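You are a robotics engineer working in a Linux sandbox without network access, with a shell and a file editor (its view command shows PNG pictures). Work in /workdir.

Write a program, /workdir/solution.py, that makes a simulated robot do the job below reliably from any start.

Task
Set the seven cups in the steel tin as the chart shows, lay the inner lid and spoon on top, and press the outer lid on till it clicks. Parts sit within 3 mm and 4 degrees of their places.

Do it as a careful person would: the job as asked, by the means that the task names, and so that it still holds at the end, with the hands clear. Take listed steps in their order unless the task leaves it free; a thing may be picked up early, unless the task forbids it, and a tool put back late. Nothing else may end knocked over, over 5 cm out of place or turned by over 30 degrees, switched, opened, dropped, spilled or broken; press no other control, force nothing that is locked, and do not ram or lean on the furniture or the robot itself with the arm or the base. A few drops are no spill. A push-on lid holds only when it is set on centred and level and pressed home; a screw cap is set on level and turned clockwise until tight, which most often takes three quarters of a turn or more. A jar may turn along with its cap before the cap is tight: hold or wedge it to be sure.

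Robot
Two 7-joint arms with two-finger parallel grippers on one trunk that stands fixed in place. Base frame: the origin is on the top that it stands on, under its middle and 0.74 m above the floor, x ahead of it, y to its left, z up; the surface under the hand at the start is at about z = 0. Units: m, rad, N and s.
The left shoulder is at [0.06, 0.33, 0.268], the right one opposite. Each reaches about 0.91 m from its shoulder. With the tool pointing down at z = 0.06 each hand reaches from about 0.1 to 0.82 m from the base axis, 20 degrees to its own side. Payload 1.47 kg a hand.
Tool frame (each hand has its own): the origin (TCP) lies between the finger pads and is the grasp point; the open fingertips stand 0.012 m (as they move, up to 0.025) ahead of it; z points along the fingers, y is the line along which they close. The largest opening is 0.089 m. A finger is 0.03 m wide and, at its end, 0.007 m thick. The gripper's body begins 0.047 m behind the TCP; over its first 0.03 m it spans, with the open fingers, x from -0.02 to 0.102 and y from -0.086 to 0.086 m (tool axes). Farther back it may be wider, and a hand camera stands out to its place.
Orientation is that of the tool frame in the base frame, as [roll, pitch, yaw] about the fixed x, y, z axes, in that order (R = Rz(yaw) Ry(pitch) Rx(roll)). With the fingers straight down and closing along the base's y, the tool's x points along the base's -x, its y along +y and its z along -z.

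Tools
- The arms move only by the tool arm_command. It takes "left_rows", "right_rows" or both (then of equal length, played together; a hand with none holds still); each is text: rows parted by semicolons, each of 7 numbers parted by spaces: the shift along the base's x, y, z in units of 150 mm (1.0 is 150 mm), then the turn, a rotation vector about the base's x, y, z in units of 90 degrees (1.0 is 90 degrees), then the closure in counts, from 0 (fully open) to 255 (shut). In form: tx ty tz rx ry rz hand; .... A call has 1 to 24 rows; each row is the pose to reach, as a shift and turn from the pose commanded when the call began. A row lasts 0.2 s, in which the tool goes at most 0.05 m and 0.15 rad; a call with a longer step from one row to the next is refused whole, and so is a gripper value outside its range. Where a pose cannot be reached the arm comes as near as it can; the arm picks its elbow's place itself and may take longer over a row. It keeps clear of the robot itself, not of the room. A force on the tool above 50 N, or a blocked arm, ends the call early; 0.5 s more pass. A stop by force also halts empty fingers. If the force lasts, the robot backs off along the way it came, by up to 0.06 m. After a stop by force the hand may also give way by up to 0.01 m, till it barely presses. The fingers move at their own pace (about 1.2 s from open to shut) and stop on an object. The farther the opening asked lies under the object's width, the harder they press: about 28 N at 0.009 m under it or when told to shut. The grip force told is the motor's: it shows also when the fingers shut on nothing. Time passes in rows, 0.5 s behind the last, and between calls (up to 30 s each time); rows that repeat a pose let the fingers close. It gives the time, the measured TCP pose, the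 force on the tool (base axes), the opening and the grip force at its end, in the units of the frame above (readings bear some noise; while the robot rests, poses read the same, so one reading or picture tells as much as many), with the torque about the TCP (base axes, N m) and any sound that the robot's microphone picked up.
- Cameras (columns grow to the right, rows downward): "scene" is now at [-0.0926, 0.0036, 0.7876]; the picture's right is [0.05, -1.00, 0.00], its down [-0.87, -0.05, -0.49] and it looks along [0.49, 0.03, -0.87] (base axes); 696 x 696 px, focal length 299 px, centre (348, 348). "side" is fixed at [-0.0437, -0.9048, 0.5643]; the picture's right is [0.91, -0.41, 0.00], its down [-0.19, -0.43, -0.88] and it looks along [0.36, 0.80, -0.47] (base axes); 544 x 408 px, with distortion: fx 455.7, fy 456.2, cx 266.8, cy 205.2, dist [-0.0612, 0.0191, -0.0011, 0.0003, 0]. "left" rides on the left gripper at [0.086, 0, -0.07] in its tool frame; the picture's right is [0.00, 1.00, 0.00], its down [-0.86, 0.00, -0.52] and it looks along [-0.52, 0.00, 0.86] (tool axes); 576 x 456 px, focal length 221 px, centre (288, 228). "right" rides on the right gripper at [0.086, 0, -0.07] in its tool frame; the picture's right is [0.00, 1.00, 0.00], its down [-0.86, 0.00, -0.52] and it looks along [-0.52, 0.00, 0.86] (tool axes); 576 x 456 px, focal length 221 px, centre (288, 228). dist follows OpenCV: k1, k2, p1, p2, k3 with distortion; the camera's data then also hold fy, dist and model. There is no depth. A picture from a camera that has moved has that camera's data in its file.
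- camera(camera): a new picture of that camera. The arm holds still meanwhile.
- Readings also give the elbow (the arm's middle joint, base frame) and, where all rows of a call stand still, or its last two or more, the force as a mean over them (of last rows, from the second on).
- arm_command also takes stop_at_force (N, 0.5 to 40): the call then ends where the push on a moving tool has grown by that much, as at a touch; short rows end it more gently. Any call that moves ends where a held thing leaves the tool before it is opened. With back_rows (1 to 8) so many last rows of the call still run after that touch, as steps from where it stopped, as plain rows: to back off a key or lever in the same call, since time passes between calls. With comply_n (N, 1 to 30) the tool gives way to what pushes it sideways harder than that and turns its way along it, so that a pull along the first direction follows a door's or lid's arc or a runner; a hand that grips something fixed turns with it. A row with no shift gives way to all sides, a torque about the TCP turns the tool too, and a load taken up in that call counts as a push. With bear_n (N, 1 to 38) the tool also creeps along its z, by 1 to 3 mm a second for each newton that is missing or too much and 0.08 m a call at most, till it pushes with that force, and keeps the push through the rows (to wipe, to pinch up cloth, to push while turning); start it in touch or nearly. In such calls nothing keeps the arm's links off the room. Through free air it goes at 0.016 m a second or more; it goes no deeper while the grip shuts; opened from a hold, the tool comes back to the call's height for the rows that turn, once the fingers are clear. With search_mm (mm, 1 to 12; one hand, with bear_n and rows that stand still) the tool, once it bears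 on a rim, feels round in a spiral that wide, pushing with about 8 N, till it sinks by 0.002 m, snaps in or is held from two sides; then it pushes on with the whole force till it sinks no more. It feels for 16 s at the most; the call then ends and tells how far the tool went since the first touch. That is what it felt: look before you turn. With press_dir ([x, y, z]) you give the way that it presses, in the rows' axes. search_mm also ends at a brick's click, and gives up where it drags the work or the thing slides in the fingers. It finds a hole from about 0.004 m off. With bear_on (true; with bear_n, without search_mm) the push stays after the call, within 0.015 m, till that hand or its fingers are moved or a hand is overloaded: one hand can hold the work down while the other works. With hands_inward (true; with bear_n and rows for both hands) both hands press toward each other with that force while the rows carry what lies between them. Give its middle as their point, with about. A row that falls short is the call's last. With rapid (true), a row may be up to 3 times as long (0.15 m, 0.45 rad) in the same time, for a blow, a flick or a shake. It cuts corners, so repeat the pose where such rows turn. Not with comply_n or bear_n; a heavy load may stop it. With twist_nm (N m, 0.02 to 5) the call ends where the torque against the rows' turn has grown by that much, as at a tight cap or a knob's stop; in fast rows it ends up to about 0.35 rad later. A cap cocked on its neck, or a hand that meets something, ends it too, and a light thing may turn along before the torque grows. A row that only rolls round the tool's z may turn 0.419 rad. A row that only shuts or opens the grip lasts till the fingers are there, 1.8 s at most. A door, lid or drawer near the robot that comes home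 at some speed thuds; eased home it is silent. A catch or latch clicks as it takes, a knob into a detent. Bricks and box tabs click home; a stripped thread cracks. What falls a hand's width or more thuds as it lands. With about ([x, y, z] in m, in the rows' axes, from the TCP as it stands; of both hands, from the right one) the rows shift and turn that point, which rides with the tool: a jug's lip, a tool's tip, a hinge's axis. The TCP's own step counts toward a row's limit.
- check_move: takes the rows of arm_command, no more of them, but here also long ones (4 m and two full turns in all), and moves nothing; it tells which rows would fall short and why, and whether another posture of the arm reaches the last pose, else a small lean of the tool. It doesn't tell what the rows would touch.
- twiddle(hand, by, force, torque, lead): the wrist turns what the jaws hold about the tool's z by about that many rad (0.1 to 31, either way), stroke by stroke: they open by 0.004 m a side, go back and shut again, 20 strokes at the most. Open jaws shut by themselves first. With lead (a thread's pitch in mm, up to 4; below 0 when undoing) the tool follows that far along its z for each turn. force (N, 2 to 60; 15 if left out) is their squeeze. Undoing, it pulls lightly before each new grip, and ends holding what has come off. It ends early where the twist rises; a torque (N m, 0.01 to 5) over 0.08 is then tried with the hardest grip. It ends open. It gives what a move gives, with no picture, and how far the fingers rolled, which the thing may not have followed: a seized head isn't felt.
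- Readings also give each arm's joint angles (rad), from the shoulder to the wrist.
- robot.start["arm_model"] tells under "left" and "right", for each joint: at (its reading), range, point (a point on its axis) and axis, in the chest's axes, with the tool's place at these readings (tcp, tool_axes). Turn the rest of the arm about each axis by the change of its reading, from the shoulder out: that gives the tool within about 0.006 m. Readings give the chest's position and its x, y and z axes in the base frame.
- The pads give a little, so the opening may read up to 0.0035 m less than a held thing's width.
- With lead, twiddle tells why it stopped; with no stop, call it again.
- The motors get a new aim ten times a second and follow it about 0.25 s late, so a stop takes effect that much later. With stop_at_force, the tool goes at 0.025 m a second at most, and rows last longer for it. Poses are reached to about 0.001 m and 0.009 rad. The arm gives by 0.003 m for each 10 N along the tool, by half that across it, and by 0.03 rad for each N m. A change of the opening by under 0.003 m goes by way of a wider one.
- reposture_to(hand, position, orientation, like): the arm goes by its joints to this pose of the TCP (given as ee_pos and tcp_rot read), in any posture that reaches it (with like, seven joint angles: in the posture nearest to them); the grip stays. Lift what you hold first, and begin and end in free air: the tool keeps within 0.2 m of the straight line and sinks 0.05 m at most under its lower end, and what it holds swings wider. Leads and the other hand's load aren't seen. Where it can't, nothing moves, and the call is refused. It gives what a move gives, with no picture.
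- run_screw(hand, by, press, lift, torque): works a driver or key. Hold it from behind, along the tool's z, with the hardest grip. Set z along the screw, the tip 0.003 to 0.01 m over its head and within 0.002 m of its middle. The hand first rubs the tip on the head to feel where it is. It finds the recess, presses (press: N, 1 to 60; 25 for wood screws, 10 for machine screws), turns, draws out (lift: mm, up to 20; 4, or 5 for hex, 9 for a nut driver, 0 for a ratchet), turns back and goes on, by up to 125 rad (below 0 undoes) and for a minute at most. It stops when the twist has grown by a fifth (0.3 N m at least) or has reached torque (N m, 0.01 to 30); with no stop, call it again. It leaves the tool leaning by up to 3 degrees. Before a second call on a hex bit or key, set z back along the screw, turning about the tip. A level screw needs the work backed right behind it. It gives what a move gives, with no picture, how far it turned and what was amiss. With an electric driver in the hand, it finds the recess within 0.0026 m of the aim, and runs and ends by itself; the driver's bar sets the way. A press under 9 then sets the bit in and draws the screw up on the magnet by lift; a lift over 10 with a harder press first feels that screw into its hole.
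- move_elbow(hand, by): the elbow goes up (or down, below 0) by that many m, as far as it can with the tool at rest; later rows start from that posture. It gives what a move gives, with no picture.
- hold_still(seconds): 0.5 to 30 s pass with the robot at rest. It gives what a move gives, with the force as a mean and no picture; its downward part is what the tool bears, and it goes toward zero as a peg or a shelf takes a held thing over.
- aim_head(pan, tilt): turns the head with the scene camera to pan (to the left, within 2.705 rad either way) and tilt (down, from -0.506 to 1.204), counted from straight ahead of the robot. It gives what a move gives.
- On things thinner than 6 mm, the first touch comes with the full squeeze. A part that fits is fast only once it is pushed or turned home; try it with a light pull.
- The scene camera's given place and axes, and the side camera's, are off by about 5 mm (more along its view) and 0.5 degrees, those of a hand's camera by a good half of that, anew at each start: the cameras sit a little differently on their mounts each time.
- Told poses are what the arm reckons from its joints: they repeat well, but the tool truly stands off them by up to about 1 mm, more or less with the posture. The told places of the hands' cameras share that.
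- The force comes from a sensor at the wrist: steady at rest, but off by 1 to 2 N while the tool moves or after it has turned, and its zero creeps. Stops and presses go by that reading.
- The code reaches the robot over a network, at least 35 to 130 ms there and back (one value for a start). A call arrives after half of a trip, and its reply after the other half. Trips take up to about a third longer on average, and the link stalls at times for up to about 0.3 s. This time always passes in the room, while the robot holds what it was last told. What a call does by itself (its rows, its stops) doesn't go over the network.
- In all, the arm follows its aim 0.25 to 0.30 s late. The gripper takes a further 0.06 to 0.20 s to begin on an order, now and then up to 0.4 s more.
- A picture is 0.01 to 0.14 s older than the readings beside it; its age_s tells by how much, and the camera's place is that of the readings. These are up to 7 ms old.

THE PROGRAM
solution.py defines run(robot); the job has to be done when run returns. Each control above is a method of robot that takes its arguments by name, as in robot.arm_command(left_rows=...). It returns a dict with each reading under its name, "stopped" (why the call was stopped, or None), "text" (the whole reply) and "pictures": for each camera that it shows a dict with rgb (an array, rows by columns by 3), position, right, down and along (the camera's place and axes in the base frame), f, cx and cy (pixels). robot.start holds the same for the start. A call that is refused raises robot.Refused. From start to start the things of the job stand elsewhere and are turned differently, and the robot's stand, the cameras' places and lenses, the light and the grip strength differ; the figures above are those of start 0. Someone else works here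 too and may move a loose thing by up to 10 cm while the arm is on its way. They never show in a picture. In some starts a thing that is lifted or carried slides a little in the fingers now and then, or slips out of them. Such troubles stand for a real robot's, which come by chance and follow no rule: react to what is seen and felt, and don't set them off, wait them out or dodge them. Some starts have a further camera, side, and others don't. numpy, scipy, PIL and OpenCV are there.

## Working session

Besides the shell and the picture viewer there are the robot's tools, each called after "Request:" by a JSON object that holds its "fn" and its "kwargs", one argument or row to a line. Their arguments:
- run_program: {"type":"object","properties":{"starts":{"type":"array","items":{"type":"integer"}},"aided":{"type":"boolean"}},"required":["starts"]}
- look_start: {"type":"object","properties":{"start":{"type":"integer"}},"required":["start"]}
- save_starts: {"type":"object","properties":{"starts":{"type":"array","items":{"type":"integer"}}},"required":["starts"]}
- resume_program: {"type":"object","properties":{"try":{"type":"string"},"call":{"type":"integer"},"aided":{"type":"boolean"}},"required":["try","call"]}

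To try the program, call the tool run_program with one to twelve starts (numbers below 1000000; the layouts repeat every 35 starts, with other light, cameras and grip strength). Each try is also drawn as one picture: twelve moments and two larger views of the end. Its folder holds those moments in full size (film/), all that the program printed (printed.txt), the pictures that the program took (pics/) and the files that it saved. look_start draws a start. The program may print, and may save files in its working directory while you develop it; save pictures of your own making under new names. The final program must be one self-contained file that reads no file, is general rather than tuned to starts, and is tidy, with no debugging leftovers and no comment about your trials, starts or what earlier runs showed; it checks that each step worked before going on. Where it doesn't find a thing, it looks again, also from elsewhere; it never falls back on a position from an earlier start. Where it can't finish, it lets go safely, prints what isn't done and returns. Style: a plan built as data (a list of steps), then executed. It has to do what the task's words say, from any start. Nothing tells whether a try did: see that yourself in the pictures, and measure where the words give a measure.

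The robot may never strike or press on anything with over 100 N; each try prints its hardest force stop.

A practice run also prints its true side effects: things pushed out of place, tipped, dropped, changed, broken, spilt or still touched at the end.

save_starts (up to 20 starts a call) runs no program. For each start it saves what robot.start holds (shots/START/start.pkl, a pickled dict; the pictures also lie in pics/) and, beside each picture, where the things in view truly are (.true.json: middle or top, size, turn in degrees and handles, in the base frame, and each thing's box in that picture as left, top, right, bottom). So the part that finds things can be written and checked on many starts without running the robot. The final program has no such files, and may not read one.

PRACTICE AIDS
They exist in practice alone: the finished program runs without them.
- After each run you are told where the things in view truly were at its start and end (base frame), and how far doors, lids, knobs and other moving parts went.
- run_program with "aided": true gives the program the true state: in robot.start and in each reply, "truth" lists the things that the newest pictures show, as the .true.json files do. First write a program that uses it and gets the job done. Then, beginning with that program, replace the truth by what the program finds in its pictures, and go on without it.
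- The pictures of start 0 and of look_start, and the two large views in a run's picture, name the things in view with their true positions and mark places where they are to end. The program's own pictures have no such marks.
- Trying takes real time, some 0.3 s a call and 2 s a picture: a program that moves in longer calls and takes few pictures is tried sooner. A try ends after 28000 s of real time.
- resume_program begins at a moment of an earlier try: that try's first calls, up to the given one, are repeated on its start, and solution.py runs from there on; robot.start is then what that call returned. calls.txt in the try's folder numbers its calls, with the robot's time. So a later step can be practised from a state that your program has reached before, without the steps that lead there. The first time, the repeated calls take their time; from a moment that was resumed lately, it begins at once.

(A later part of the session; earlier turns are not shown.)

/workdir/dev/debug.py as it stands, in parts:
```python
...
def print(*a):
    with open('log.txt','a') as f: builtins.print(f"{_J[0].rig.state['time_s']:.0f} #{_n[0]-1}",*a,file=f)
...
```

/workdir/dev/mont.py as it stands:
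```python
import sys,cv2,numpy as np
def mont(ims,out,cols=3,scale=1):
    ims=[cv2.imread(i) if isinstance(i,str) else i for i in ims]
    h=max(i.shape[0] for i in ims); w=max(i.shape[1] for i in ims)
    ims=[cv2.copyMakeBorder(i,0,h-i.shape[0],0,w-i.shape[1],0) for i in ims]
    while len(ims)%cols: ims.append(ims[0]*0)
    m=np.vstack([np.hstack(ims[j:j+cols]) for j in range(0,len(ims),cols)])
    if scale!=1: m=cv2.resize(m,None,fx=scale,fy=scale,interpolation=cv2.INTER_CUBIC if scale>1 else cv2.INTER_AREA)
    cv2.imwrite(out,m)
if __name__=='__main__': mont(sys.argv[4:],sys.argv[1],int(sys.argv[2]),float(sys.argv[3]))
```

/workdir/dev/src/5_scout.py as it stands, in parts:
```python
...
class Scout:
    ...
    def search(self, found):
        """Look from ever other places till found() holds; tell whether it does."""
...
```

```bash
cd /workdir/dev; python3 brief.py 046 | grep -v "^   {\|real\| survey " | cut -c1-200
```

```text
== 046_start236
106 #14 mount [ 1.1  0.4 -2.3  3.8  1.9 -0.1] 0.35 [1.03, 1.0, 1.03, 0.86]
106 #14 mount [ 1.   0.5 -2.3  4.3  2.1  0. ] 0.35 [1.03, 1.0, 1.03, 0.81]
130 #18 SHIFT with turmeric [-61.5  63.1   0. ]
133 #19 lay turmeric: the tin does not show where it should
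300 #44 lay mustard: the mustard does not show where it should
321 #49 SHIFT with mustard [ 77.7 -48.3   0. ]
325 #50 lay mustard: the tin does not show where it should
388 #63 lay salt: the salt does not show where it should
478 #77 SHIFT with cardamom [ 41.7 -46.9   0. ]
481 #78 lay cardamom: the tin does not show where it should
543 #87   held cardamom share 0.59 change [ -1.4  -0.1 -10.7] SLID err (array([1. , 0.9, 1.1]), 1)
569 #91 lay cardamom: the cardamom did not go down into its place
730 #115 SHIFT with inner lid [-15.6 -94.2   0. ]
755 #120 lay inner lid: the inner lid did not go down into its place
802 #126 lay inner lid: the tin does not show where it should
827 #132 lay inner lid: stopped in row 9 (right hand): the held thing left the tool; the commanded pose is now the measured one
903 #144 SHIFT with spoon [-36.6  57.7   0. ]
908 #145 lay spoon: the tin does not show where it should
942 #153   held spoon share 1.0 change [-1.2 -0.3  0.1]  err (array([-1. ,  2.8,  0. ]), 0)
946 #153 lay spoon: stopped in row 3 (left hand): the held thing left the tool; the commanded pose is now the measured one
951 #155 MOVED spoon [ 343.2 -171.4    0. ] [ 343.2 -171.4    0. ] 180
956 #156 MOVED spoon [ 343.2 -171.4    0. ] [ 343.2 -171.4    0. ] 180
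956 #156   measure spoon share 0.83 err [ 0.1 -3.2  0. ]
960 #157 MOVED spoon [ 343.2 -171.4    0. ] [ 343.2 -171.4    0. ] 180
960 #157   measure spoon share 0.79 err [-0.1 -2.8  0. ]
965 #158   held spoon share 0.66 change [-6.  -5.6  0. ]  err (array([5.5, 2.7, 0. ]), 180)
971 #159   held spoon share 0.88 change [-4.4  5.   7.8] SLID err (array([-1.1,  8.1, -7.9]), 179)
973 #160   held spoon share 0.84 change [ 0.2 -0.6  0. ]  err (array([-1.2,  7.5, -8. ]), 180)
977 #161   held spoon share 0.88 change [0.3 0.3 0. ]  err (array([-1.2,  7.1, -7.9]), 180)
983 #162   held spoon share 0.88 change [-0.2 -0.1  0. ]  err (array([-1.1,  7.3, -8.1]), 180)
988 #163   held spoon share 0.88 change [-0.1 -0.4  0. ]  err (array([-0.8,  7.8, -7.3]), 180)
992 #163 lay spoon: the spoon did not go down into its place
1013 #167 MOVED spoon [ 298.7 -171.9    0. ] [ 298.7 -171.9    0. ] 180
1014 #168 MOVED spoon [ 298.7 -171.9    0. ] [ 298.7 -171.9    0. ] 180
1035 #169 MOVED spoon [ 298.7 -171.9    0. ] [ 298.7 -171.9    0. ] 180
1035 #169   measure spoon share 0.82 err [ 1.8 -3.3  0. ]
1040 #170 MOVED spoon [ 298.7 -171.9    0. ] [ 298.7 -171.9    0. ] 180
1040 #170   measure spoon share 0.79 err [ 1.6 -3.5  0. ]
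1045 #171   held spoon share 0.65 change [-0.5 -1.5 -0. ]  err (array([ 2.2, -2.3,  0. ]), 180)
1051 #172   held spoon share 0.62 change [ 0.1 -0.4  0. ]  err (array([ 2.8, -1.9,  1. ]), 179)
1062 #174   measure spoon share 0.79 err [ 0.9 -2.9  0. ]
1062 #174 result spoon OFF [-1.3 -1.3] true [-2.3  2.1] 1.45
1066 #175 MOVED spoon [176.6   9.4  43. ] [176.6   9.4  43. ] 180
1066 #175   measure spoon share 0.79 err [ 0.9 -2.7  0. ]
1070 #176 MOVED spoon [176.6   9.4  43. ] [176.6   9.4  43. ] 180
1070 #176   measure spoon share 0.76 err [ 1.5 -2.5  0. ]
1074 #177   held spoon share 0.64 change [-3.4 -5.5  0. ]  err (array([4.7, 3.4, 0. ]), 180)
1078 #178   held spoon share 0.63 change [-0.1 -0.2  0. ]  err (array([ 5.4,  3. , -0.1]), 180)
1080 #179   held spoon share 0.71 change [-4.6  4.4  6.1] SLID err (array([-0.8,  4.5, -6.2]), 180)
1083 #180   held spoon share 0.7 change [ 0.1 -0.2  0. ]  err (array([-0.8,  5.3, -6.1]), 180)
1087 #181   held spoon share 0.68 change [ 0.3 -0.1  0. ]  err (array([-1.1,  4.5, -6.6]), 180)
1093 #182   held spoon share 0.68 change [0.2 0.1 0. ]  err (array([-0.7,  4.1, -5.6]), 180)
1098 #183   held spoon share 0.68 change [-0.7  0.   0. ]  err (array([-1.1,  5.4, -6.6]), 180)
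1102 #183 lay spoon: the spoon did not go down into its place
1124 #187 MOVED spoon [ 297.1 -177.6    0. ] [ 297.1 -177.6    0. ] 180
1126 #188 MOVED spoon [ 297.1 -177.6    0. ] [ 297.1 -177.6    0. ] 180
1130 #189 MOVED spoon [ 297.1 -177.6    0. ] [ 297.1 -177.6    0. ] 180
1130 #189   measure spoon share 0.79 err [-1.6  2.2  0. ]
1134 #190 MOVED spoon [ 297.1 -177.6    0. ] [ 297.1 -177.6    0. ] 180
1134 #190   measure spoon share 0.79 err [2.1 1.8 0. ]
1139 #191   held spoon share 0.67 change [-0.7 -2.5 -0. ]  err (array([0.1, 3.2, 0. ]), 180)
1146 #192   held spoon share 0.6 change [0.4 0.7 0. ]  err (array([ 2.7, -2.3,  0.4]), 180)
1151 #193   held spoon share 0.62 change [-0.4 -0.1 -0. ]  err (array([ 2.9, -2.1,  0.1]), 180)
1158 #194   measure spoon share 0.79 err [ 1.2 -3.3  0. ]
1158 #194 result spoon OFF [-1.5 -0.6] true [-2.9  2.1] 1.38
1161 #195 MOVED spoon [176.   10.4  43. ] [176.   10.4  43. ] 180
1161 #195   measure spoon share 0.79 err [ 2.  -2.9  0. ]
1165 #196 MOVED spoon [176.   10.4  43. ] [176.   10.4  43. ] 180
1165 #196   measure spoon share 0.76 err [ 1.6 -2.7  0. ]
1170 #197   held spoon share 0.67 change [-2.7 -5.9  0. ]  err (array([5.5, 2.7, 0. ]), 180)
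1174 #198   held spoon share 0.71 change [-4.6  4.4  6.4] SLID err (array([-0.2,  4.7, -5.9]), 180)
1176 #199   held spoon share 0.7 change [-0.1  0.6  0. ]  err (array([-1.4,  4.1, -6. ]), 179)
1181 #200   held spoon share 0.68 change [-0.4  0.2  0. ]  err (array([-1.4,  4.9, -6.2]), 180)
1186 #201   held spoon share 0.72 change [ 0.3 -0.5 -0. ]  err (array([-0.6,  4.7, -6.7]), 180)
1192 #202   held spoon share 0.7 change [ 0.2  0.1 -0. ]  err (array([-1.5,  4.4, -5.9]), 180)
1195 #202 lay spoon: the spoon did not go down into its place
1217 #206 MOVED spoon [ 272.5 -201.2    0. ] [ 272.5 -201.2    0. ] 180
1219 #207 MOVED spoon [ 272.5 -201.2    0. ] [ 272.5 -201.2    0. ] 180
1222 #208 MOVED spoon [ 272.5 -201.2    0. ] [ 272.5 -201.2    0. ] 180
1222 #208   measure spoon share 0.79 err [-1.   3.1  0. ]
1226 #209 MOVED spoon [ 272.5 -201.2    0. ] [ 272.5 -201.2    0. ] 180
1226 #209   measure spoon share 0.75 err [2.6 1.4 0. ]
1232 #210   held spoon share 0.69 change [-6.6 -4.4  0. ]  err (array([-4.8,  2.5,  0. ]), 180)
1239 #211   held spoon share 0.86 change [-3.   3.6  8.5] SLID err (array([-0.6,  7.3, -8.4]), 180)
1241 #212   held spoon share 0.86 change [-0.1 -0.4  0. ]  err (array([-0.8,  6.5, -8.3]), 180)
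1245 #213   held spoon share 0.88 change [-0.1  0.2  0. ]  err (array([-0.3,  6.6, -8.6]), 179)
1250 #214   held spoon share 0.88 change [ 0.3  0.5 -0. ]  err (array([-0.1,  6.2, -7.9]), 180)
1256 #215   held spoon share 0.88 change [-0.3 -0.3  0. ]  err (array([-0.2,  7.1, -8.3]), 180)
1259 #215 lay spoon: the spoon did not go down into its place
1282 #219 MOVED spoon [ 298.  -175.8    0. ] [ 298.  -175.8    0. ] 180
1284 #220 MOVED spoon [ 298.  -175.8    0. ] [ 298.  -175.8    0. ] 180
1288 #221 MOVED spoon [ 298.  -175.8    0. ] [ 298.  -175.8    0. ] 180
1288 #221   measure spoon share 0.78 err [-2.5  1.8  0. ]
1292 #222 MOVED spoon [ 298.  -175.8    0. ] [ 298.  -175.8    0. ] 180
1292 #222   measure spoon share 0.71 err [-3.7 -0.   0. ]
1298 #223   held spoon share 0.67 change [-0.5 -3.5 -0. ]  err (array([-4.7, -1.3,  0. ]), 180)
1306 #224   held spoon share 0.77 change [1.  0.7 0. ]  err (array([3.1, 2.7, 1.2]), 180)
1310 #225   held spoon share 0.61 change [-0.7  0.2 -0. ]  err (array([2.3, 3.8, 0.7]), 180)
1317 #226   measure spoon share 0.79 err [ 0.8 -3.3  0. ]
1317 #226 result spoon OFF [-1.  -5.5] true [-1.9 -2.9] 1.83
1338 #227 MOVED spoon [177.    5.4  43. ] [177.    5.4  43. ] 180
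1342 #228 MOVED spoon [177.    5.4  43. ] [177.    5.4  43. ] 180
1347 #229   held spoon share 0.66 change [-5.3 -5.3  0. ]  err (array([4.5, 4.6, 0. ]), 180)
1351 #230   held spoon share 0.84 change [-4.5  3.9  7. ] SLID err (array([-0.8,  7.5, -7.5]), 180)
1353 #231   held spoon share 0.84 change [ 0.1  0.2 -0. ]  err (array([-1.4,  7.5, -7. ]), 179)
1357 #232   held spoon share 0.86 change [-0.  0.  0.]  err (array([-1.2,  7.4, -7.6]), 179)
1363 #233   held spoon share 0.86 change [-0.1 -0.2  0. ]  err (array([-1. ,  7. , -7.4]), 179)
1369 #234   held spoon share 0.88 change [-0.1  0.2  0. ]  err (array([-0.6,  7.9, -7.5]), 180)
1372 #234 lay spoon: the spoon did not go down into its place
1393 #238 MOVED spoon [ 298.7 -171.9    0. ] [ 298.7 -171.9    0. ] 180
1395 #239 MOVED spoon [ 298.7 -171.9    0. ] [ 298.7 -171.9    0. ] 180
1399 #240 MOVED spoon [ 298.7 -171.9    0. ] [ 298.7 -171.9    0. ] 180
1399 #240   measure spoon share 0.79 err [ 2.  -2.8  0. ]
1403 #241 MOVED spoon [ 298.7 -171.9    0. ] [ 298.7 -171.9    0. ] 180
1403 #241   measure spoon share 0.79 err [ 1.8 -2.2  0. ]
1408 #242   held spoon share 0.66 change [-1.1 -2.6 -0. ]  err (array([ 3. , -0.1,  0. ]), 180)
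1416 #244   held spoon share 0.86 change [-8.2  1.4  7.1] SLID err (array([-0.9,  6.9, -6.6]), 179)
1418 #245   held spoon share 0.83 change [ 0.4 -0.1  0. ]  err (array([-0.4,  7.3, -7.4]), 180)
1422 #246   held spoon share 0.88 change [-0. -0.  0.]  err (array([-0.4,  6.9, -7.4]), 180)
1428 #247   held spoon share 0.86 change [-0.1 -0.2 -0. ]  err (array([-0.5,  7.2, -6.5]), 180)
1434 #248   held spoon share 0.88 change [0.2 0.1 0. ]  err (array([-1. ,  7.1, -7.6]), 180)
1437 #248 lay spoon: the spoon did not go down into its place
1459 #252 MOVED spoon [ 298.7 -172.9    0. ] [ 298.7 -172.9    0. ] 180
1461 #253 MOVED spoon [ 298.7 -172.9    0. ] [ 298.7 -172.9    0. ] 180
1465 #254 MOVED spoon [ 298.7 -172.9    0. ] [ 298.7 -172.9    0. ] 180
1465 #254   measure spoon share 0.79 err [ 1.5 -2.9  0. ]
1469 #255 MOVED spoon [ 298.7 -172.9    0. ] [ 298.7 -172.9    0. ] 180
1469 #255   measure spoon share 0.72 err [ 1.5 -2.3  0. ]
1474 #256   held spoon share 0.59 change [-1.2 -2.9  0.2]  err (array([ 3. , -0.4,  0. ]), 180)
1480 #257   held spoon share 0.84 change [-8.4  1.4  6.9] SLID err (array([-1.2,  8.4, -3.2]), 177)
1483 #258   held spoon share 0.79 change [ 0.7 -0.2 -0.1]  err (array([ 0.1,  8.1, -2.6]), 177)
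1488 #259   held spoon share 0.76 change [ 0.2  0.1 -0. ]  err (array([-1. ,  6.9, -2.5]), 177)
1495 #260   measure spoon share 0.79 err [ 1.4 -2.5  0. ]
1505 #260 Not done: lay spoon, close outer lid
   R t6.9 L t-0.0 turm1.0 L t0.0 chil0.9 L t0.2 cumi0.4 >R R t6.9 R t0.5 must0.6 R R t7.3 salt0.8 >R t6.6 R t8.2 L t19.5 t19.6 t19.5 t-3.2 R t9.0 card1.5 R t8.0 cori0.6 c.21 c.46 c.34 c.35 c.15 c.37 c
== 046_start237
128 #18 SHIFT with turmeric [-9. 51.  0.]
132 #19 lay turmeric: the tin does not show where it should
326 #45 SHIFT with mustard [ 17.2 -61.1   0. ]
330 #46 lay mustard: the tin does not show where it should
382 #53   measure mustard share 0.99 err [2.1 1.7 0. ]
622 #86   held inner lid share 0.3 change [-0.5  0.1 -4.6] SLID err (array([0.5, 1.7, 0.4]), 0)
647 #90   measure spoon share 1.0 err [2.5 1.5 0. ]
652 #91   held spoon share 1.0 change [-0.2  0.2 -0. ]  err (array([2.6, 1.7, 0. ]), 0)
655 #91 SHIFT with spoon [-37.3 -42.1   0. ]
660 #92 lay spoon: the tin does not show where it should
703 #100 lay spoon: stopped in row 7 (left hand): the held thing left the tool; the commanded pose is now the measured one
709 #102 MOVED spoon [263.6   2.9  42. ] [263.6   2.9  42. ] 22
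712 #103 MOVED spoon [263.6   2.9  42. ] [263.6   2.9  42. ] 22
712 #103 result spoon OFF [ 68.7 -86.1] true [ 69.6 -85.5] 38.29
716 #104 MOVED spoon [263.6   2.9  42. ] [263.6   2.9  42. ] 22
716 #104   measure spoon share 0.66 err [-1.2  6.1  1. ]
720 #105 MOVED spoon [263.6   2.9  42. ] [263.6   2.9  42. ] 22
720 #105 lay spoon: the spoon does not show where it should
723 #106 MOVED spoon [263.6   2.9  42. ] [263.6   2.9  42. ] 22
725 #107 MOVED spoon [263.6   2.9  42. ] [263.6   2.9  42. ] 22
729 #108 MOVED spoon [263.6   2.9  42. ] [263.6   2.9  42. ] 22
729 #108 result spoon OFF [ 68.7 -86.2] true [ 69.6 -85.5] 38.34
749 #109   measure spoon share 0.85 err [ 1.2 -4.5  1. ]
749 #109 lay spoon: the spoon needs another grip where it stands
784 #114 result spoon OFF [ 68.8 -86.1] true [ 69.6 -85.5] 38.33
788 #115 MOVED spoon [263.6   2.9  42. ] [263.6   2.9  42. ] 22
792 #116 MOVED spoon [263.6   2.9  42. ] [263.6   2.9  42. ] 22
792 #116 lay spoon: the spoon does not show where it should
794 #117 MOVED spoon [263.6   2.9  42. ] [263.6   2.9  42. ] 22
796 #118 MOVED spoon [263.6   2.9  42. ] [263.6   2.9  42. ] 22
800 #119 MOVED spoon [263.6   2.9  42. ] [263.6   2.9  42. ] 22
800 #119 result spoon OFF [ 68.6 -86. ] true [ 69.6 -85.5] 38.27
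821 #120   measure spoon share 0.85 err [ 1.5 -6.3  1. ]
821 #120 lay spoon: the spoon needs another grip where it stands
834 #124   measure spoon share 0.85 err [ 3.  -5.2  1. ]
834 #124 result spoon OFF [ 72.2 -90.3] true [ 69.6 -85.5] 40.93
839 #125   measure spoon share 0.85 err [  3.2 -14.    1. ]
839 #125 lay spoon: the spoon needs another grip where it stands
874 #130 result spoon OFF [ 68.7 -86.2] true [ 69.6 -85.5] 38.33
895 #131   measure spoon share 0.85 err [ 2.2 -8.8  1. ]
895 #131 lay spoon: the spoon needs another grip where it stands
928 #136 result spoon OFF [ 68.6 -86.1] true [ 69.6 -85.5] 38.31
932 #137 MOVED spoon [263.6   2.9  42. ] [263.6   2.9  42. ] 22
932 #137   measure spoon share 0.66 err [-1.4  6.2  1. ]
937 #138 MOVED spoon [263.6   2.9  42. ] [263.6   2.9  42. ] 22
937 #138 lay spoon: the spoon does not show where it should
940 #139 MOVED spoon [263.6   2.9  42. ] [263.6   2.9  42. ] 22
941 #140 MOVED spoon [263.6   2.9  42. ] [263.6   2.9  42. ] 22
945 #141 MOVED spoon [263.6   2.9  42. ] [263.6   2.9  42. ] 22
945 #141 result spoon OFF [ 68.7 -86.1] true [ 69.6 -85.5] 38.29
966 #142   measure spoon share 0.85 err [ 1.3 -6.6  1. ]
966 #142 lay spoon: the spoon needs another grip where it stands
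1001 #147 result spoon OFF [ 68.7 -86.2] true [ 69.6 -85.5] 38.37
1005 #148   measure spoon share 0.72 err [-0.3  3.6  1. ]
1009 #149   measure spoon share 0.69 err [-0.5  4.   1. ]
1098 #156 Not done: lay spoon, close outer lid
   R t7.6 L t-0.7 turm0.0 L t-1.3 chil1.5 R t0.0 cumi1.0 R t7.1 L t-0.9 must0.6 L t9.1 salt0.8 >R t6.9 R t7.8 card0.5 R t8.3 cori1.3 c.2 c.43 c.25 c.38 c.18 c.27 c.16 L t0.1 inne0.0 L t5.2 L spoo110.2
== 046_start238
105 #13 mount [-1.1 -0.5 -1.6  2.9 -3.4 -1.8] 0.34 [1.02, 0.89, 0.85, 0.94]
153 #19 SHIFT with turmeric [-46.5  23.9   0. ]
157 #20 lay turmeric: the tin does not show where it should
247 #34 lay chili: stopped in row 5 (right hand): the held thing left the tool; the commanded pose is now the measured one
308 #45 lay cumin: stopped in row 5 (right hand): the held thing left the tool; the commanded pose is now the measured one
466 #63 SHIFT with mustard [90.2  3.   0. ]
471 #64 lay mustard: the tin does not show where it should
609 #82 lay cardamom: the cardamom needs another grip where it stands
613 #84       no left [  48.3 -152.9   14.   152.9    0. ]
837 #107 SHIFT with inner lid [-14.3  52.    0. ]
862 #112 lay inner lid: the inner lid did not go down into its place
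922 #125 result inner lid OFF [-1.5 -2. ] true [-1. -2.] 0.82
956 #129 lay inner lid: the inner lid sits askew in the fingers
1108 #151 lay spoon: the spoon does not show where it should
1119 #155 result spoon OFF [ 0.2 -0.2] true [ 0.6 -1.1] 1.33
1141 #159 lay spoon: the spoon did not go down into its place
1214 #174 SHIFT with outer lid [ 69.1 -62.3   0. ]
1238 #177 close outer lid: the outer lid did not click
   L t6.7 L t0.3 turm0.0 R R t0.0 chil0.5 >R >R t6.3 R t0.0 cumi0.6 >R t7.0 L t6.8 L t0.3 must0.6 R t8.2 salt0.6 L >R t7.0 L t8.3 card0.5 >R t7.0 L t7.6 cori0.6 c.02 c.33 c.17 c.35 c.08 c.17 c.22 L t2
== 046_start239
159 #21 SHIFT with turmeric [41.3 50.8  0. ]
163 #22 lay turmeric: the tin does not show where it should
262 #36 lay chili: stopped in row 9 (left hand): the held thing left the tool; the commanded pose is now the measured one
403 #54 SHIFT with mustard [82.9 -5.7  0. ]
407 #55 lay mustard: the tin does not show where it should
503 #70   held salt share 1.09 change [ 0.5 -0.1  4.2] SLID err (array([-0.1,  0.3, -0.5]), 0)
569 #78 SHIFT with cardamom [43.6 29.1  0. ]
572 #79 lay cardamom: the tin does not show where it should
708 #102 SHIFT with inner lid [-84.9 -42.    0. ]
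734 #107 lay inner lid: the inner lid did not go down into its place
858 #125 SHIFT with spoon [-57.4 -26.1   0. ]
864 #126 lay spoon: the tin does not show where it should
961 #141 SHIFT with outer lid [ 81.3 -19.1   0. ]
1020 #144 close outer lid: the outer lid did not click
   >R t6.7 R t7.5 L t-0.2 turm0.0 L R t0.1 chil0.6 L t-0.6 cumi1.3 L t6.1 R t0.2 must0.5 R t5.0 salt0.9 >R t6.5 R t7.4 L t7.3 card0.6 L t8.6 cori0.9 c.33 c.11 c.46 c.48 c.17 c.05 c.14 L t22.9 t22.7 t2
```

```bash
cd /workdir; python3 - <<'E'
import glob,re,collections
c=collections.Counter(); n=0
for run in sorted(glob.glob('runs/0[2-4]*')):
    k=int(run.split('/')[1][:3])
    if k<24 or k in(41,42,43): continue
    try: L=open(run+'/log.txt').read().split('\n')
    except FileNotFoundError:
        try: L=open(run+'/printed.txt').read().split('\n')
        except FileNotFoundError: L=[]
    n+=1
    for i,l in enumerate(L):
        if 'slipped' in l or 'left the tool' in l:
            m=re.search(r'(spoon|inner lid|outer lid)',l); p=m[1] if m else 'cup'; c[p]+=1
            if p!='cup':
                nx=[x for x in L[i+1:i+12] if 'MOVED' in x or 'Not done' in x][:1]
                print(run[5:],l[:60],'|',nx and nx[0][:90], 'FAIL' if any('Not done' in x for x in L) else '')
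print(n,c)
E
```

```text
026_start148 564 #76 spoon: stopped in row 11 (left hand): the held thing | 567 #77 MOVED spoon [407.2 -85.3   0. ] [429.5  66.2   0. ] 0 
026_start149 600 #93 spoon: stopped in row 2 (left hand): the held thing  | [] 
027_start159 648 #97 outer lid: stopped in row 5 (left hand): the held th | [] 
027_start160 435 #66 inner lid: stopped in row 9 (left hand): the held th | [] 
028_start172 606 #87 inner lid: the inner lid has slipped out | [] 
028_start178 524 #79 inner lid: the inner lid has slipped out | [] 
030_start186 544 #83 spoon: stopped in row 5 (left hand): the held thing  | 547 #84 MOVED spoon [471.2 346.1   0. ] [467.3 349.3   0. ] 0 FAIL
030_start188 445 #66 inner lid: the inner lid has slipped out | [] 
036_start206 740 #98 spoon: the spoon has slipped out | [] 
039_start214 636 #87 close outer lid: the outer lid has slipped out | 668 #92 MOVED outer lid [235. 299.   0.] [300. 300.   0.] 0 
039_start221 722 #95 close outer lid: the outer lid has slipped out | 727 #96 MOVED outer lid [224. 233.   0.] [301. 350.   0.] 0 
040_start1006 lay inner lid: stopped in row 3 (left hand): the held thing  | [] 
044_start232 534 #84 lay spoon: the spoon has slipped out | 579 #89 MOVED spoon [415.4 206.8   0. ] [299.9 300.3   0. ] 0 
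046_start236 827 #132 lay inner lid: stopped in row 9 (right hand): the h | [] FAIL
046_start236 946 #153 lay spoon: stopped in row 3 (left hand): the held t | 951 #155 MOVED spoon [ 343.2 -171.4    0. ] [ 343.2 -171.4    0. ] 180 FAIL
046_start237 703 #100 lay spoon: stopped in row 7 (left hand): the held t | 709 #102 MOVED spoon [263.6   2.9  42. ] [263.6   2.9  42. ] 22 FAIL
119 Counter({'cup': 62, 'spoon': 7, 'inner lid': 6, 'outer lid': 3})
```

```bash
cd /workdir/dev; cat src/*.py > ../solution.py; cp -r src src_047; awk 'length>120' ../solution.py; wc -l ../solution.py; python3 - <<'E'
import ast,re,collections
s=open('/workdir/solution.py').read(); t=ast.parse(s)
words=collections.Counter(re.findall(r'[A-Za-z_]\w*',s))
for n in ast.walk(t):
    if isinstance(n,(ast.FunctionDef,ast.ClassDef)) and words[n.name]<2: print('unused',n.name)
    if isinstance(n,(ast.Import,ast.ImportFrom)):
        for a in n.names:
            if words[a.asname or a.name]<2: print('unused import',a.name)
for n in t.body:
    if isinstance(n,ast.Assign):
        for x in ast.walk(n.targets[0]):
            if isinstance(x,ast.Name) and words[x.id]<2: print('unused const',x.id)
print([w for w in ('truth','open','pickle','start','trial','debug') if re.search(r'\b'+w+r'\(',s)])
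E
grep -n -i "truth\|trial\|debug\|earlier" ../solution.py; python3 -m pyflakes ../solution.py 2>&1 | head
```

```text
1585 ../solution.py
[]
python3.13: No module named pyflakes
```

Request:
{"fn": "run_program", "kwargs": {
  "starts": [1012,1013,1014,1015,1016,1017,1018,1019,1020,1021,1022,1023],
  "aided": false
}}

```text
start 1012: the program ran to its end; ended at 634 s after 489 calls; force stops 0; side effects: none; picture: runs/047_start1012/film.png
truly, at the start (base frame, m): steel spice tin middle [0.3, 0.055, 0.032], turned -90.0 degrees; turmeric cup middle [0.443, -0.39, 0.018], turned 118.0 degrees; chili cup middle [0.37, -0.246, 0.018], turned 3.0 degrees; coriander cup middle [0.244, -0.361, 0.018], turned -68.0 degrees; mustard seed cup middle [0.139, 0.115, 0.018], turned 95.0 degrees; cardamom cup middle [0.348, -0.148, 0.018], turned 23.0 degrees; cumin cup middle [0.165, -0.205, 0.018], turned -129.0 degrees; salt cup middle [0.115, -0.006, 0.018], turned -108.0 degrees; inner lid middle [0.344, 0.536, 0.01], turned 23.0 degrees; brass spoon middle [0.444, 0.039, 0.007], turned -108.0 degrees; outer lid middle [0.307, 0.269, 0.018], turned -87.0 degrees; spice chart middle [0.609, -0.225, 0.133], turned -90.0 degrees; leaflet middle [0.602, 0.144, 0.133], turned -90.0 degrees; steelware carton middle [0.63, 0.545, 0.08], turned -88.0 degrees
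truly, at the end (base frame, m): steel spice tin middle [0.3, 0.055, 0.032], turned -90.0 degrees; turmeric cup middle [0.3, 0.055, 0.022], turned -160.0 degrees; chili cup middle [0.361, 0.055, 0.022], turned -50.0 degrees; coriander cup middle [0.33, 0.003, 0.022], turned 43.0 degrees; mustard seed cup middle [0.271, 0.002, 0.022], turned 177.0 degrees; cardamom cup middle [0.241, 0.054, 0.022], turned 82.0 degrees; cumin cup middle [0.271, 0.106, 0.022], turned -99.0 degrees; salt cup middle [0.33, 0.106, 0.022], turned 177.0 degrees; inner lid middle [0.301, 0.054, 0.05], turned -66.0 degrees; brass spoon middle [0.253, 0.055, 0.05], turned -90.0 degrees; outer lid middle [0.3, 0.055, 0.071], turned -124.0 degrees

start 1013: the program ran to its end; ended at 706 s after 491 calls; force stops 0; side effects: none; picture: runs/047_start1013/film.png
truly, at the start (base frame, m): steel spice tin middle [0.25, 0.005, 0.032], turned -90.0 degrees; turmeric cup middle [0.289, -0.36, 0.018], turned -77.0 degrees; chili cup middle [0.386, -0.481, 0.018], turned -144.0 degrees; coriander cup middle [0.099, 0.058, 0.018], turned -120.0 degrees; mustard seed cup middle [0.06, -0.148, 0.018], turned 63.0 degrees; cardamom cup middle [0.199, -0.327, 0.018], turned -106.0 degrees; cumin cup middle [0.363, -0.175, 0.018], turned 144.0 degrees; salt cup middle [0.249, -0.204, 0.018], turned -106.0 degrees; inner lid middle [0.269, 0.497, 0.01], turned 60.0 degrees; brass spoon middle [0.395, -0.08, 0.007], turned -20.0 degrees; outer lid middle [0.252, 0.239, 0.018], turned -80.0 degrees; leaflet middle [0.55, 0.096, 0.133], turned -91.0 degrees; spice chart middle [0.557, -0.277, 0.133], turned -93.0 degrees; steelware carton middle [0.58, 0.495, 0.08], turned -88.0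 degrees
truly, at the end (base frame, m): steel spice tin middle [0.251, 0.006, 0.032], turned -90.0 degrees; turmeric cup middle [0.25, 0.005, 0.022], turned -8.0 degrees; chili cup middle [0.312, 0.005, 0.022], turned -121.0 degrees; coriander cup middle [0.281, -0.045, 0.022], turned -142.0 degrees; mustard seed cup middle [0.222, -0.045, 0.022], turned 40.0 degrees; cardamom cup middle [0.191, 0.005, 0.022], turned -105.0 degrees; cumin cup middle [0.221, 0.057, 0.022], turned -124.0 degrees; salt cup middle [0.281, 0.057, 0.022], turned 141.0 degrees; inner lid middle [0.251, 0.006, 0.05], turned -37.0 degrees; brass spoon middle [0.202, 0.006, 0.05], turned -90.0 degrees; outer lid middle [0.251, 0.006, 0.071], turned -42.0 degrees; orange panel middle [0.23, -0.929, 0.064], turned -90.0 degrees

start 1014: the program ran to its end; ended at 688 s after 529 calls; force stops 0; side effects: none; picture: runs/047_start1014/film.png
truly, at the start (base frame, m): steel spice tin middle [0.276, -0.133, 0.032], turned 174.0 degrees; turmeric cup middle [0.292, -0.47, 0.018], turned -149.0 degrees; chili cup middle [0.412, -0.451, 0.018], turned -53.0 degrees; coriander cup middle [0.283, -0.317, 0.018], turned 54.0 degrees; mustard seed cup middle [0.193, -0.614, 0.018], turned -16.0 degrees; cardamom cup middle [0.086, -0.48, 0.018], turned -11.0 degrees; cumin cup middle [0.444, -0.215, 0.018], turned 67.0 degrees; salt cup middle [0.188, -0.398, 0.018], turned 14.0 degrees; inner lid middle [0.336, 0.338, 0.01], turned 129.0 degrees; brass spoon middle [0.419, -0.096, 0.007], turned 90.0 degrees; outer lid middle [0.241, 0.095, 0.018], turned -94.0 degrees; leaflet middle [0.611, -0.025, 0.133], turned -90.0 degrees; spice chart middle [0.6, -0.403, 0.133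], turned -91.0 degrees
truly, at the end (base frame, m): steel spice tin middle [0.276, -0.133, 0.032], turned 174.0 degrees; turmeric cup middle [0.276, -0.133, 0.022], turned -62.0 degrees; chili cup middle [0.336, -0.133, 0.022], turned -29.0 degrees; coriander cup middle [0.307, -0.185, 0.022], turned 32.0 degrees; mustard seed cup middle [0.247, -0.186, 0.022], turned 112.0 degrees; cardamom cup middle [0.217, -0.133, 0.022], turned 63.0 degrees; cumin cup middle [0.247, -0.081, 0.022], turned 149.0 degrees; salt cup middle [0.306, -0.081, 0.022], turned 68.0 degrees; inner lid middle [0.277, -0.134, 0.05], turned 62.0 degrees; brass spoon middle [0.228, -0.134, 0.05], turned -89.0 degrees; outer lid middle [0.276, -0.133, 0.071], turned -109.0 degrees
lay turmeric: the turmeric does not show where it should

start 1015: the program ran to its end; ended at 770 s after 579 calls; force stops 0; side effects: none; picture: runs/047_start1015/film.png
truly, at the start (base frame, m): steel spice tin middle [0.206, -0.064, 0.032], turned -94.0 degrees; turmeric cup middle [0.383, -0.373, 0.018], turned 72.0 degrees; chili cup middle [0.27, -0.463, 0.018], turned 83.0 degrees; coriander cup middle [0.387, -0.115, 0.018], turned -74.0 degrees; mustard seed cup middle [0.395, -0.282, 0.018], turned -111.0 degrees; cardamom cup middle [0.252, -0.282, 0.018], turned -81.0 degrees; cumin cup middle [0.391, -0.485, 0.018], turned 17.0 degrees; salt cup middle [0.126, -0.221, 0.018], turned -51.0 degrees; inner lid middle [0.405, 0.454, 0.01], turned -62.0 degrees; brass spoon middle [0.403, 0.152, 0.007], turned -80.0 degrees; outer lid middle [0.233, 0.213, 0.018], turned -88.0 degrees; leaflet middle [0.609, 0.055, 0.133], turned -90.0 degrees; spice chart middle [0.596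, -0.324, 0.133], turned -85.0 degrees
truly, at the end (base frame, m): steel spice tin middle [0.205, -0.063, 0.032], turned -95.0 degrees; turmeric cup middle [0.205, -0.063, 0.022], turned 87.0 degrees; chili cup middle [0.265, -0.064, 0.022], turned 113.0 degrees; coriander cup middle [0.235, -0.115, 0.022], turned 6.0 degrees; mustard seed cup middle [0.176, -0.115, 0.022], turned -58.0 degrees; cardamom cup middle [0.146, -0.063, 0.022], turned -96.0 degrees; cumin cup middle [0.177, -0.011, 0.022], turned 164.0 degrees; salt cup middle [0.235, -0.014, 0.022], turned -57.0 degrees; inner lid middle [0.206, -0.063, 0.05], turned -103.0 degrees; brass spoon middle [0.157, -0.062, 0.05], turned -91.0 degrees; outer lid middle [0.205, -0.063, 0.071], turned -125.0 degrees
lay inner lid: the inner lid has slipped out
lay inner lid: the inner lid did not go down into its place
close outer lid: the outer lid does not show where it should

start 1016: the program ran to its end; ended at 718 s after 505 calls; force stops 0; side effects: none; picture: runs/047_start1016/film.png
truly, at the start (base frame, m): steel spice tin middle [0.384, -0.067, 0.032], turned 91.0 degrees; turmeric cup middle [0.266, -0.258, 0.018], turned -106.0 degrees; chili cup middle [0.173, -0.196, 0.018], turned 78.0 degrees; coriander cup middle [0.232, -0.435, 0.018], turned 72.0 degrees; mustard seed cup middle [0.374, -0.248, 0.018], turned -12.0 degrees; cardamom cup middle [0.145, -0.056, 0.018], turned 111.0 degrees; cumin cup middle [0.335, -0.425, 0.018], turned -163.0 degrees; salt cup middle [0.081, -0.193, 0.018], turned 153.0 degrees; inner lid middle [0.346, 0.439, 0.01], turned -173.0 degrees; brass spoon middle [0.444, 0.135, 0.007], turned 164.0 degrees; outer lid middle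 [0.249, 0.181, 0.018], turned -116.0 degrees; spice chart middle [0.603, -0.351, 0.133], turned -87.0 degrees; leaflet middle [0.612, 0.063, 0.133], turned -88.0 degrees
truly, at the end (base frame, m): steel spice tin middle [0.384, -0.068, 0.032], turned 91.0 degrees; turmeric cup middle [0.384, -0.069, 0.022], turned -135.0 degrees; chili cup middle [0.445, -0.069, 0.022], turned 175.0 degrees; coriander cup middle [0.412, -0.12, 0.022], turned -141.0 degrees; cardamom cup middle [0.325, -0.067, 0.022], turned 9.0 degrees; cumin cup middle [0.353, -0.017, 0.022], turned -20.0 degrees; salt cup middle [0.414, -0.018, 0.022], turned -37.0 degrees; inner lid middle [0.384, -0.069, 0.05], turned 119.0 degrees; brass spoon middle [0.335, -0.067, 0.05], turned -90.0 degrees; outer lid middle [0.384, -0.068, 0.071], turned -148.0 degrees
lay coriander: stopped in row 3 (right hand): the held thing left the tool; the commanded pose is now the measured one
lay spoon: the spoon needs another grip where it stands

start 1017: the program ran to its end; ended at 613 s after 474 calls; force stops 0; side effects: none; picture: runs/047_start1017/film.png
truly, at the start (base frame, m): steel spice tin middle [0.277, -0.16, 0.032], turned -98.0 degrees; turmeric cup middle [0.351, -0.446, 0.018], turned -159.0 degrees; chili cup middle [0.252, -0.335, 0.018], turned -157.0 degrees; coriander cup middle [0.051, -0.437, 0.018], turned -122.0 degrees; mustard seed cup middle [0.226, -0.6, 0.018], turned -107.0 degrees; cardamom cup middle [0.426, -0.335, 0.018], turned -38.0 degrees; cumin cup middle [0.426, -0.201, 0.018], turned 178.0 degrees; salt cup middle [0.427, -0.568, 0.018], turned 164.0 degrees; inner lid middle [0.34, 0.335, 0.01], turned -87.0 degrees; brass spoon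 middle [0.464, -0.101, 0.007], turned -125.0 degrees; outer lid middle [0.33, 0.083, 0.018], turned -97.0 degrees; leaflet middle [0.614, -0.061, 0.133], turned -90.0 degrees; steelware carton middle [0.63, 0.345, 0.08], turned -88.0 degrees
truly, at the end (base frame, m): steel spice tin middle [0.278, -0.161, 0.032], turned -98.0 degrees; turmeric cup middle [0.277, -0.161, 0.022], turned -99.0 degrees; chili cup middle [0.337, -0.161, 0.022], turned -136.0 degrees; coriander cup middle [0.307, -0.213, 0.022], turned -17.0 degrees; mustard seed cup middle [0.247, -0.213, 0.022], turned 16.0 degrees; cardamom cup middle [0.218, -0.161, 0.022], turned -45.0 degrees; cumin cup middle [0.249, -0.108, 0.022], turned -70.0 degrees; salt cup middle [0.307, -0.11, 0.022], turned -109.0 degrees; inner lid middle [0.277, -0.161, 0.05], turned -154.0 degrees; brass spoon middle [0.23, -0.161, 0.05], turned -92.0 degrees; outer lid middle [0.278, -0.161, 0.071], turned -119.0 degrees
lay coriander: the coriander does not show where it should

start 1018: the program ran to its end; ended at 651 s after 490 calls; force stops 0; side effects: none; picture: runs/047_start1018/film.png
truly, at the start (base frame, m): steel spice tin middle [0.294, 0.126, 0.032], turned -4.0 degrees; turmeric cup middle [0.363, -0.214, 0.018], turned 67.0 degrees; chili cup middle [0.236, -0.372, 0.018], turned -96.0 degrees; coriander cup middle [0.153, -0.229, 0.018], turned 52.0 degrees; mustard seed cup middle [0.298, -0.086, 0.018], turned -114.0 degrees; cardamom cup middle [0.169, -0.08, 0.018], turned -134.0 degrees; cumin cup middle [0.425, -0.037, 0.018], turned -101.0 degrees; salt cup middle [0.396, -0.342, 0.018], turned 83.0 degrees; inner lid middle [0.273, 0.601, 0.01], turned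 -22.0 degrees; brass spoon middle [0.441, 0.214, 0.007], turned -61.0 degrees; outer lid middle [0.275, 0.342, 0.018], turned -89.0 degrees; leaflet middle [0.605, 0.219, 0.133], turned -87.0 degrees; spice chart middle [0.609, -0.175, 0.133], turned -90.0 degrees; steelware carton middle [0.63, 0.595, 0.08], turned -88.0 degrees
truly, at the end (base frame, m): steel spice tin middle [0.294, 0.126, 0.032], turned -4.0 degrees; turmeric cup middle [0.295, 0.125, 0.022], turned 105.0 degrees; chili cup middle [0.355, 0.125, 0.022], turned -81.0 degrees; coriander cup middle [0.323, 0.074, 0.022], turned 129.0 degrees; mustard seed cup middle [0.264, 0.074, 0.022], turned -174.0 degrees; cardamom cup middle [0.235, 0.126, 0.022], turned 157.0 degrees; cumin cup middle [0.265, 0.177, 0.022], turned -116.0 degrees; salt cup middle [0.324, 0.176, 0.022], turned 141.0 degrees; inner lid middle [0.296, 0.125, 0.05], turned -112.0 degrees; brass spoon middle [0.246, 0.125, 0.05], turned -90.0 degrees; outer lid middle [0.294, 0.126, 0.071], turned -126.0 degrees

start 1019: the program ran to its end; ended at 671 s after 507 calls; force stops 0; side effects: none; picture: runs/047_start1019/film.png
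truly, at the start (base frame, m): steel spice tin middle [0.279, 0.05, 0.032], turned -82.0 degrees; turmeric cup middle [0.123, -0.138, 0.018], turned -90.0 degrees; chili cup middle [0.362, -0.403, 0.018], turned 174.0 degrees; coriander cup middle [0.402, -0.141, 0.018], turned -53.0 degrees; mustard seed cup middle [0.192, -0.261, 0.018], turned -86.0 degrees; cardamom cup middle [0.227, -0.117, 0.018], turned -100.0 degrees; cumin cup middle [0.449, 0.099, 0.018], turned -66.0 degrees; salt cup middle [0.269, -0.309, 0.018], turned 175.0 degrees; inner lid middle [0.359, 0.554, 0.01], turned 55.0 degrees; brass spoon middle [0.394, 0.279, 0.007], turned -38.0 degrees; outer lid middle [0.234, 0.298, 0.018], turned -91.0 degrees; spice chart middle [0.609, -0.225, 0.133], turned -90.0 degrees; leaflet middle [0.611, 0.144, 0.133], turned -89.0 degrees
truly, at the end (base frame, m): steel spice tin middle [0.28, 0.05, 0.032], turned -82.0 degrees; turmeric cup middle [0.28, 0.05, 0.022], turned -180.0 degrees; chili cup middle [0.339, 0.049, 0.022], turned -154.0 degrees; coriander cup middle [0.31, -0.002, 0.022], turned -59.0 degrees; mustard seed cup middle [0.25, -0.002, 0.022], turned -113.0 degrees; cardamom cup middle [0.22, 0.05, 0.022], turned -30.0 degrees; cumin cup middle [0.25, 0.102, 0.022], turned -88.0 degrees; salt cup middle [0.309, 0.101, 0.022], turned 92.0 degrees; inner lid middle [0.28, 0.049, 0.05], turned -35.0 degrees; brass spoon middle [0.231, 0.05, 0.05], turned -89.0 degrees; outer lid middle [0.28, 0.05, 0.071], turned -128.0 degrees
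lay chili: the chili does not show where it should

start 1020: the program ran to its end; ended at 699 s after 526 calls; force stops 0; side effects: none; picture: runs/047_start1020/film.png
truly, at the start (base frame, m): steel spice tin middle [0.204, -0.028, 0.032], turned -172.0 degrees; turmeric cup middle [0.341, -0.435, 0.018], turned -144.0 degrees; chili cup middle [0.41, -0.335, 0.018], turned 36.0 degrees; coriander cup middle [0.313, -0.244, 0.018], turned 11.0 degrees; mustard seed cup middle [0.218, -0.311, 0.018], turned 62.0 degrees; cardamom cup middle [0.372, -0.062, 0.018], turned -91.0 degrees; cumin cup middle [0.411, -0.231, 0.018], turned -152.0 degrees; salt cup middle [0.138, -0.183, 0.018], turned -103.0 degrees; inner lid middle [0.237, 0.491, 0.01], turned -8.0 degrees; brass spoon middle [0.395, 0.05, 0.007], turned 37.0 degrees; outer lid middle [0.306, 0.234, 0.018], turned -64.0 degrees; spice chart middle [0.616, -0.237, 0.133], turned -90.0 degrees; leaflet middle [0.617, 0.162, 0.133], turned -90.0 degrees
truly, at the end (base frame, m): steel spice tin middle [0.205, -0.028, 0.032], turned -172.0 degrees; turmeric cup middle [0.205, -0.029, 0.022], turned -51.0 degrees; chili cup middle [0.264, -0.027, 0.022], turned 60.0 degrees; coriander cup middle [0.235, -0.08, 0.022], turned 103.0 degrees; mustard seed cup middle [0.176, -0.079, 0.022], turned 117.0 degrees; cardamom cup middle [0.145, -0.028, 0.022], turned -129.0 degrees; cumin cup middle [0.175, 0.025, 0.022], turned -47.0 degrees; salt cup middle [0.234, 0.023, 0.022], turned -128.0 degrees; inner lid middle [0.205, -0.028, 0.05], turned -120.0 degrees; brass spoon middle [0.156, -0.027, 0.05], turned -90.0 degrees; outer lid middle [0.205, -0.028, 0.071], turned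 -109.0 degrees
lay mustard: stopped in row 5 (right hand): the held thing left the tool; the commanded pose is now the measured one
lay mustard: stopped in row 5 (right hand): the held thing left the tool; the commanded pose is now the measured one
lay coriander: stopped in row 5 (right hand): the held thing left the tool; the commanded pose is now the measured one

start 1021: the program ran to its end; ended at 720 s after 508 calls; force stops 0; side effects: none; picture: runs/047_start1021/film.png
truly, at the start (base frame, m): steel spice tin middle [0.282, -0.249, 0.032], turned -95.0 degrees; turmeric cup middle [0.315, -0.406, 0.018], turned 22.0 degrees; chili cup middle [0.434, -0.683, 0.018], turned 100.0 degrees; coriander cup middle [0.169, -0.411, 0.018], turned 173.0 degrees; mustard seed cup middle [0.326, -0.505, 0.018], turned 76.0 degrees; cardamom cup middle [0.136, -0.526, 0.018], turned 61.0 degrees; cumin cup middle [0.445, -0.428, 0.018], turned -18.0 degrees; salt cup middle [0.223, -0.602, 0.018], turned -89.0 degrees; inner lid middle [0.327, 0.243, 0.01], turned -29.0 degrees; brass spoon middle [0.432, -0.165, 0.007], turned -116.0 degrees; outer lid middle [0.219, -0.016, 0.018], turned -86.0 degrees; leaflet middle [0.617, -0.135, 0.133], turned -90.0 degrees; steelware carton middle [0.63, 0.245, 0.08], turned -88.0 degrees
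truly, at the end (base frame, m): steel spice tin middle [0.283, -0.249, 0.032], turned -95.0 degrees; turmeric cup middle [0.282, -0.249, 0.022], turned 98.0 degrees; chili cup middle [0.343, -0.249, 0.022], turned 144.0 degrees; coriander cup middle [0.311, -0.301, 0.022], turned 148.0 degrees; mustard seed cup middle [0.253, -0.3, 0.022], turned 105.0 degrees; cardamom cup middle [0.223, -0.248, 0.022], turned -119.0 degrees; cumin cup middle [0.255, -0.197, 0.022], turned 146.0 degrees; salt cup middle [0.314, -0.199, 0.022], turned 32.0 degrees; inner lid middle [0.284, -0.249, 0.05], turned -74.0 degrees; brass spoon middle [0.235, -0.249, 0.05], turned -90.0 degrees; outer lid middle [0.283, -0.249, 0.071], turned -124.0 degrees

start 1022: the program ran to its end; ended at 714 s after 518 calls; force stops 0; side effects: none; picture: runs/047_start1022/film.png
truly, at the start (base frame, m): steel spice tin middle [0.259, -0.028, 0.032], turned -92.0 degrees; turmeric cup middle [0.352, -0.314, 0.018], turned 119.0 degrees; chili cup middle [0.405, -0.468, 0.018], turned 10.0 degrees; coriander cup middle [0.127, -0.19, 0.018], turned 60.0 degrees; mustard seed cup middle [0.303, -0.485, 0.018], turned 4.0 degrees; cardamom cup middle [0.186, -0.395, 0.018], turned 168.0 degrees; cumin cup middle [0.387, -0.22, 0.018], turned 49.0 degrees; salt cup middle [0.311, -0.402, 0.018], turned -86.0 degrees; inner lid middle [0.362, 0.437, 0.01], turned 87.0 degrees; brass spoon middle [0.432, 0.061, 0.007], turned 30.0 degrees; outer lid middle [0.25, 0.22, 0.018], turned -82.0 degrees; leaflet middle [0.596, 0.066, 0.133], turned -92.0 degrees; spice chart middle [0.614, -0.315, 0.133], turned -90.0 degrees
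truly, at the end (base frame, m): steel spice tin middle [0.26, -0.026, 0.032], turned -92.0 degrees; turmeric cup middle [0.26, -0.027, 0.022], turned 172.0 degrees; chili cup middle [0.32, -0.026, 0.022], turned 32.0 degrees; coriander cup middle [0.291, -0.077, 0.022], turned -33.0 degrees; mustard seed cup middle [0.231, -0.078, 0.022], turned 124.0 degrees; cardamom cup middle [0.2, -0.027, 0.022], turned 148.0 degrees; cumin cup middle [0.232, 0.025, 0.022], turned 154.0 degrees; salt cup middle [0.29, 0.024, 0.022], turned -10.0 degrees; inner lid middle [0.261, -0.026, 0.05], turned 4.0 degrees; brass spoon middle [0.213, -0.026, 0.05], turned -90.0 degrees; outer lid middle [0.26, -0.026, 0.071], turned -44.0 degrees
lay cardamom: the cardamom has slipped out
lay coriander: stopped in row 5 (right hand): the held thing left the tool; the commanded pose is now the measured one
lay coriander: stopped in row 5 (right hand): the held thing left the tool; the commanded pose is now the measured one
lay coriander: stopped in row 5 (right hand): the held thing left the tool; the commanded pose is now the measured one

start 1023: the program ran to its end; ended at 793 s after 569 calls; force stops 0; side effects: none; picture: runs/047_start1023/film.png
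truly, at the start (base frame, m): steel spice tin middle [0.278, -0.133, 0.032], turned -87.0 degrees; turmeric cup middle [0.303, -0.517, 0.018], turned 80.0 degrees; chili cup middle [0.18, -0.422, 0.018], turned -162.0 degrees; coriander cup middle [0.491, -0.31, 0.018], turned -162.0 degrees; mustard seed cup middle [0.427, -0.489, 0.018], turned -97.0 degrees; cardamom cup middle [0.077, -0.213, 0.018], turned -58.0 degrees; cumin cup middle [0.358, -0.401, 0.018], turned -145.0 degrees; salt cup middle [0.27, -0.305, 0.018], turned -45.0 degrees; inner lid middle [0.364, 0.318, 0.01], turned 89.0 degrees; brass spoon middle [0.413, -0.107, 0.007], turned -75.0 degrees; outer lid middle [0.27, 0.1, 0.018], turned 5.0 degrees; leaflet middle [0.581, -0.018, 0.133], turned -86.0 degrees; spice chart middle [0.586, -0.513, 0.133], turned -87.0 degrees
truly, at the end (base frame, m): steel spice tin middle [0.278, -0.134, 0.032], turned -88.0 degrees; turmeric cup middle [0.279, -0.135, 0.022], turned 162.0 degrees; chili cup middle [0.338, -0.136, 0.022], turned -170.0 degrees; coriander cup middle [0.308, -0.187, 0.022], turned 39.0 degrees; mustard seed cup middle [0.249, -0.186, 0.022], turned 0.0 degrees; cardamom cup middle [0.218, -0.134, 0.022], turned -110.0 degrees; cumin cup middle [0.25, -0.083, 0.022], turned -26.0 degrees; salt cup middle [0.308, -0.083, 0.022], turned -130.0 degrees; inner lid middle [0.279, -0.135, 0.05], turned 17.0 degrees; brass spoon middle [0.23, -0.134, 0.05], turned -91.0 degrees; outer lid middle [0.278, -0.134, 0.071], turned -18.0 degrees
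lay cumin: the cumin needs another grip where it stands
lay inner lid: the inner lid sits askew in the fingers
```

```bash
cd /workdir; cmp solution.py runs/047_start1012/solution.py && cat dev/src/*.py | cmp - solution.py && echo same; cat dev/judge.py; ls runs/047_start1016 runs/047_start1016/film; ls runs/047_start1016/pics | tail -24; cat runs/047_start1016/printed.txt; cat dev/pics.py
```

```text
same
import sys,re,glob,numpy as np,os
# reads the 'truly at the end' lines that are pasted or stored with a run
for d in sys.argv[1:]:
  for run in sorted(glob.glob(f'/workdir/runs/{d}*')):
    print(run, os.listdir(run)[:0], [f for f in os.listdir(run) if not f.startswith('shot')])
    break
runs/047_start1016:
calls.txt
film
film.png
pics
printed.txt
solution.py

runs/047_start1016/film:
00_0s.png
01_34s.png
02_55s.png
03_96s.png
04_118s.png
05_175s.png
06_224s.png
07_315s.png
08_395s.png
09_534s.png
10_623s.png
11_718s.png
485_right.json
485_right.png
492_right.json
492_right.png
495_right.json
495_right.png
499_right.json
499_right.png
507_right.json
507_right.png
513_right.json
513_right.png
517_right.json
517_right.png
521_right.json
521_right.png
525_right.json
525_right.png
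531_right.json
531_right.png
535_right.json
535_right.png
546_right.json
546_right.png
lay coriander: stopped in row 3 (right hand): the held thing left the tool; the commanded pose is now the measured one
lay spoon: the spoon needs another grip where it stands
import sys,cv2,glob
from mont import mont
run=sys.argv[1]; ims=[]
for n in sys.argv[2:]:
    f=[x for x in glob.glob(f'/workdir/runs/{run}/pics/{int(n):03d}_*.png')][0]
    im=cv2.resize(cv2.imread(f),(576,456)); cv2.putText(im,f.split('/')[-1],(5,18),0,.6,(0,255,255),2); ims.append(im)
mont(ims,'../view/a.png',min(len(ims),3 if len(ims)>4 else 2))
```

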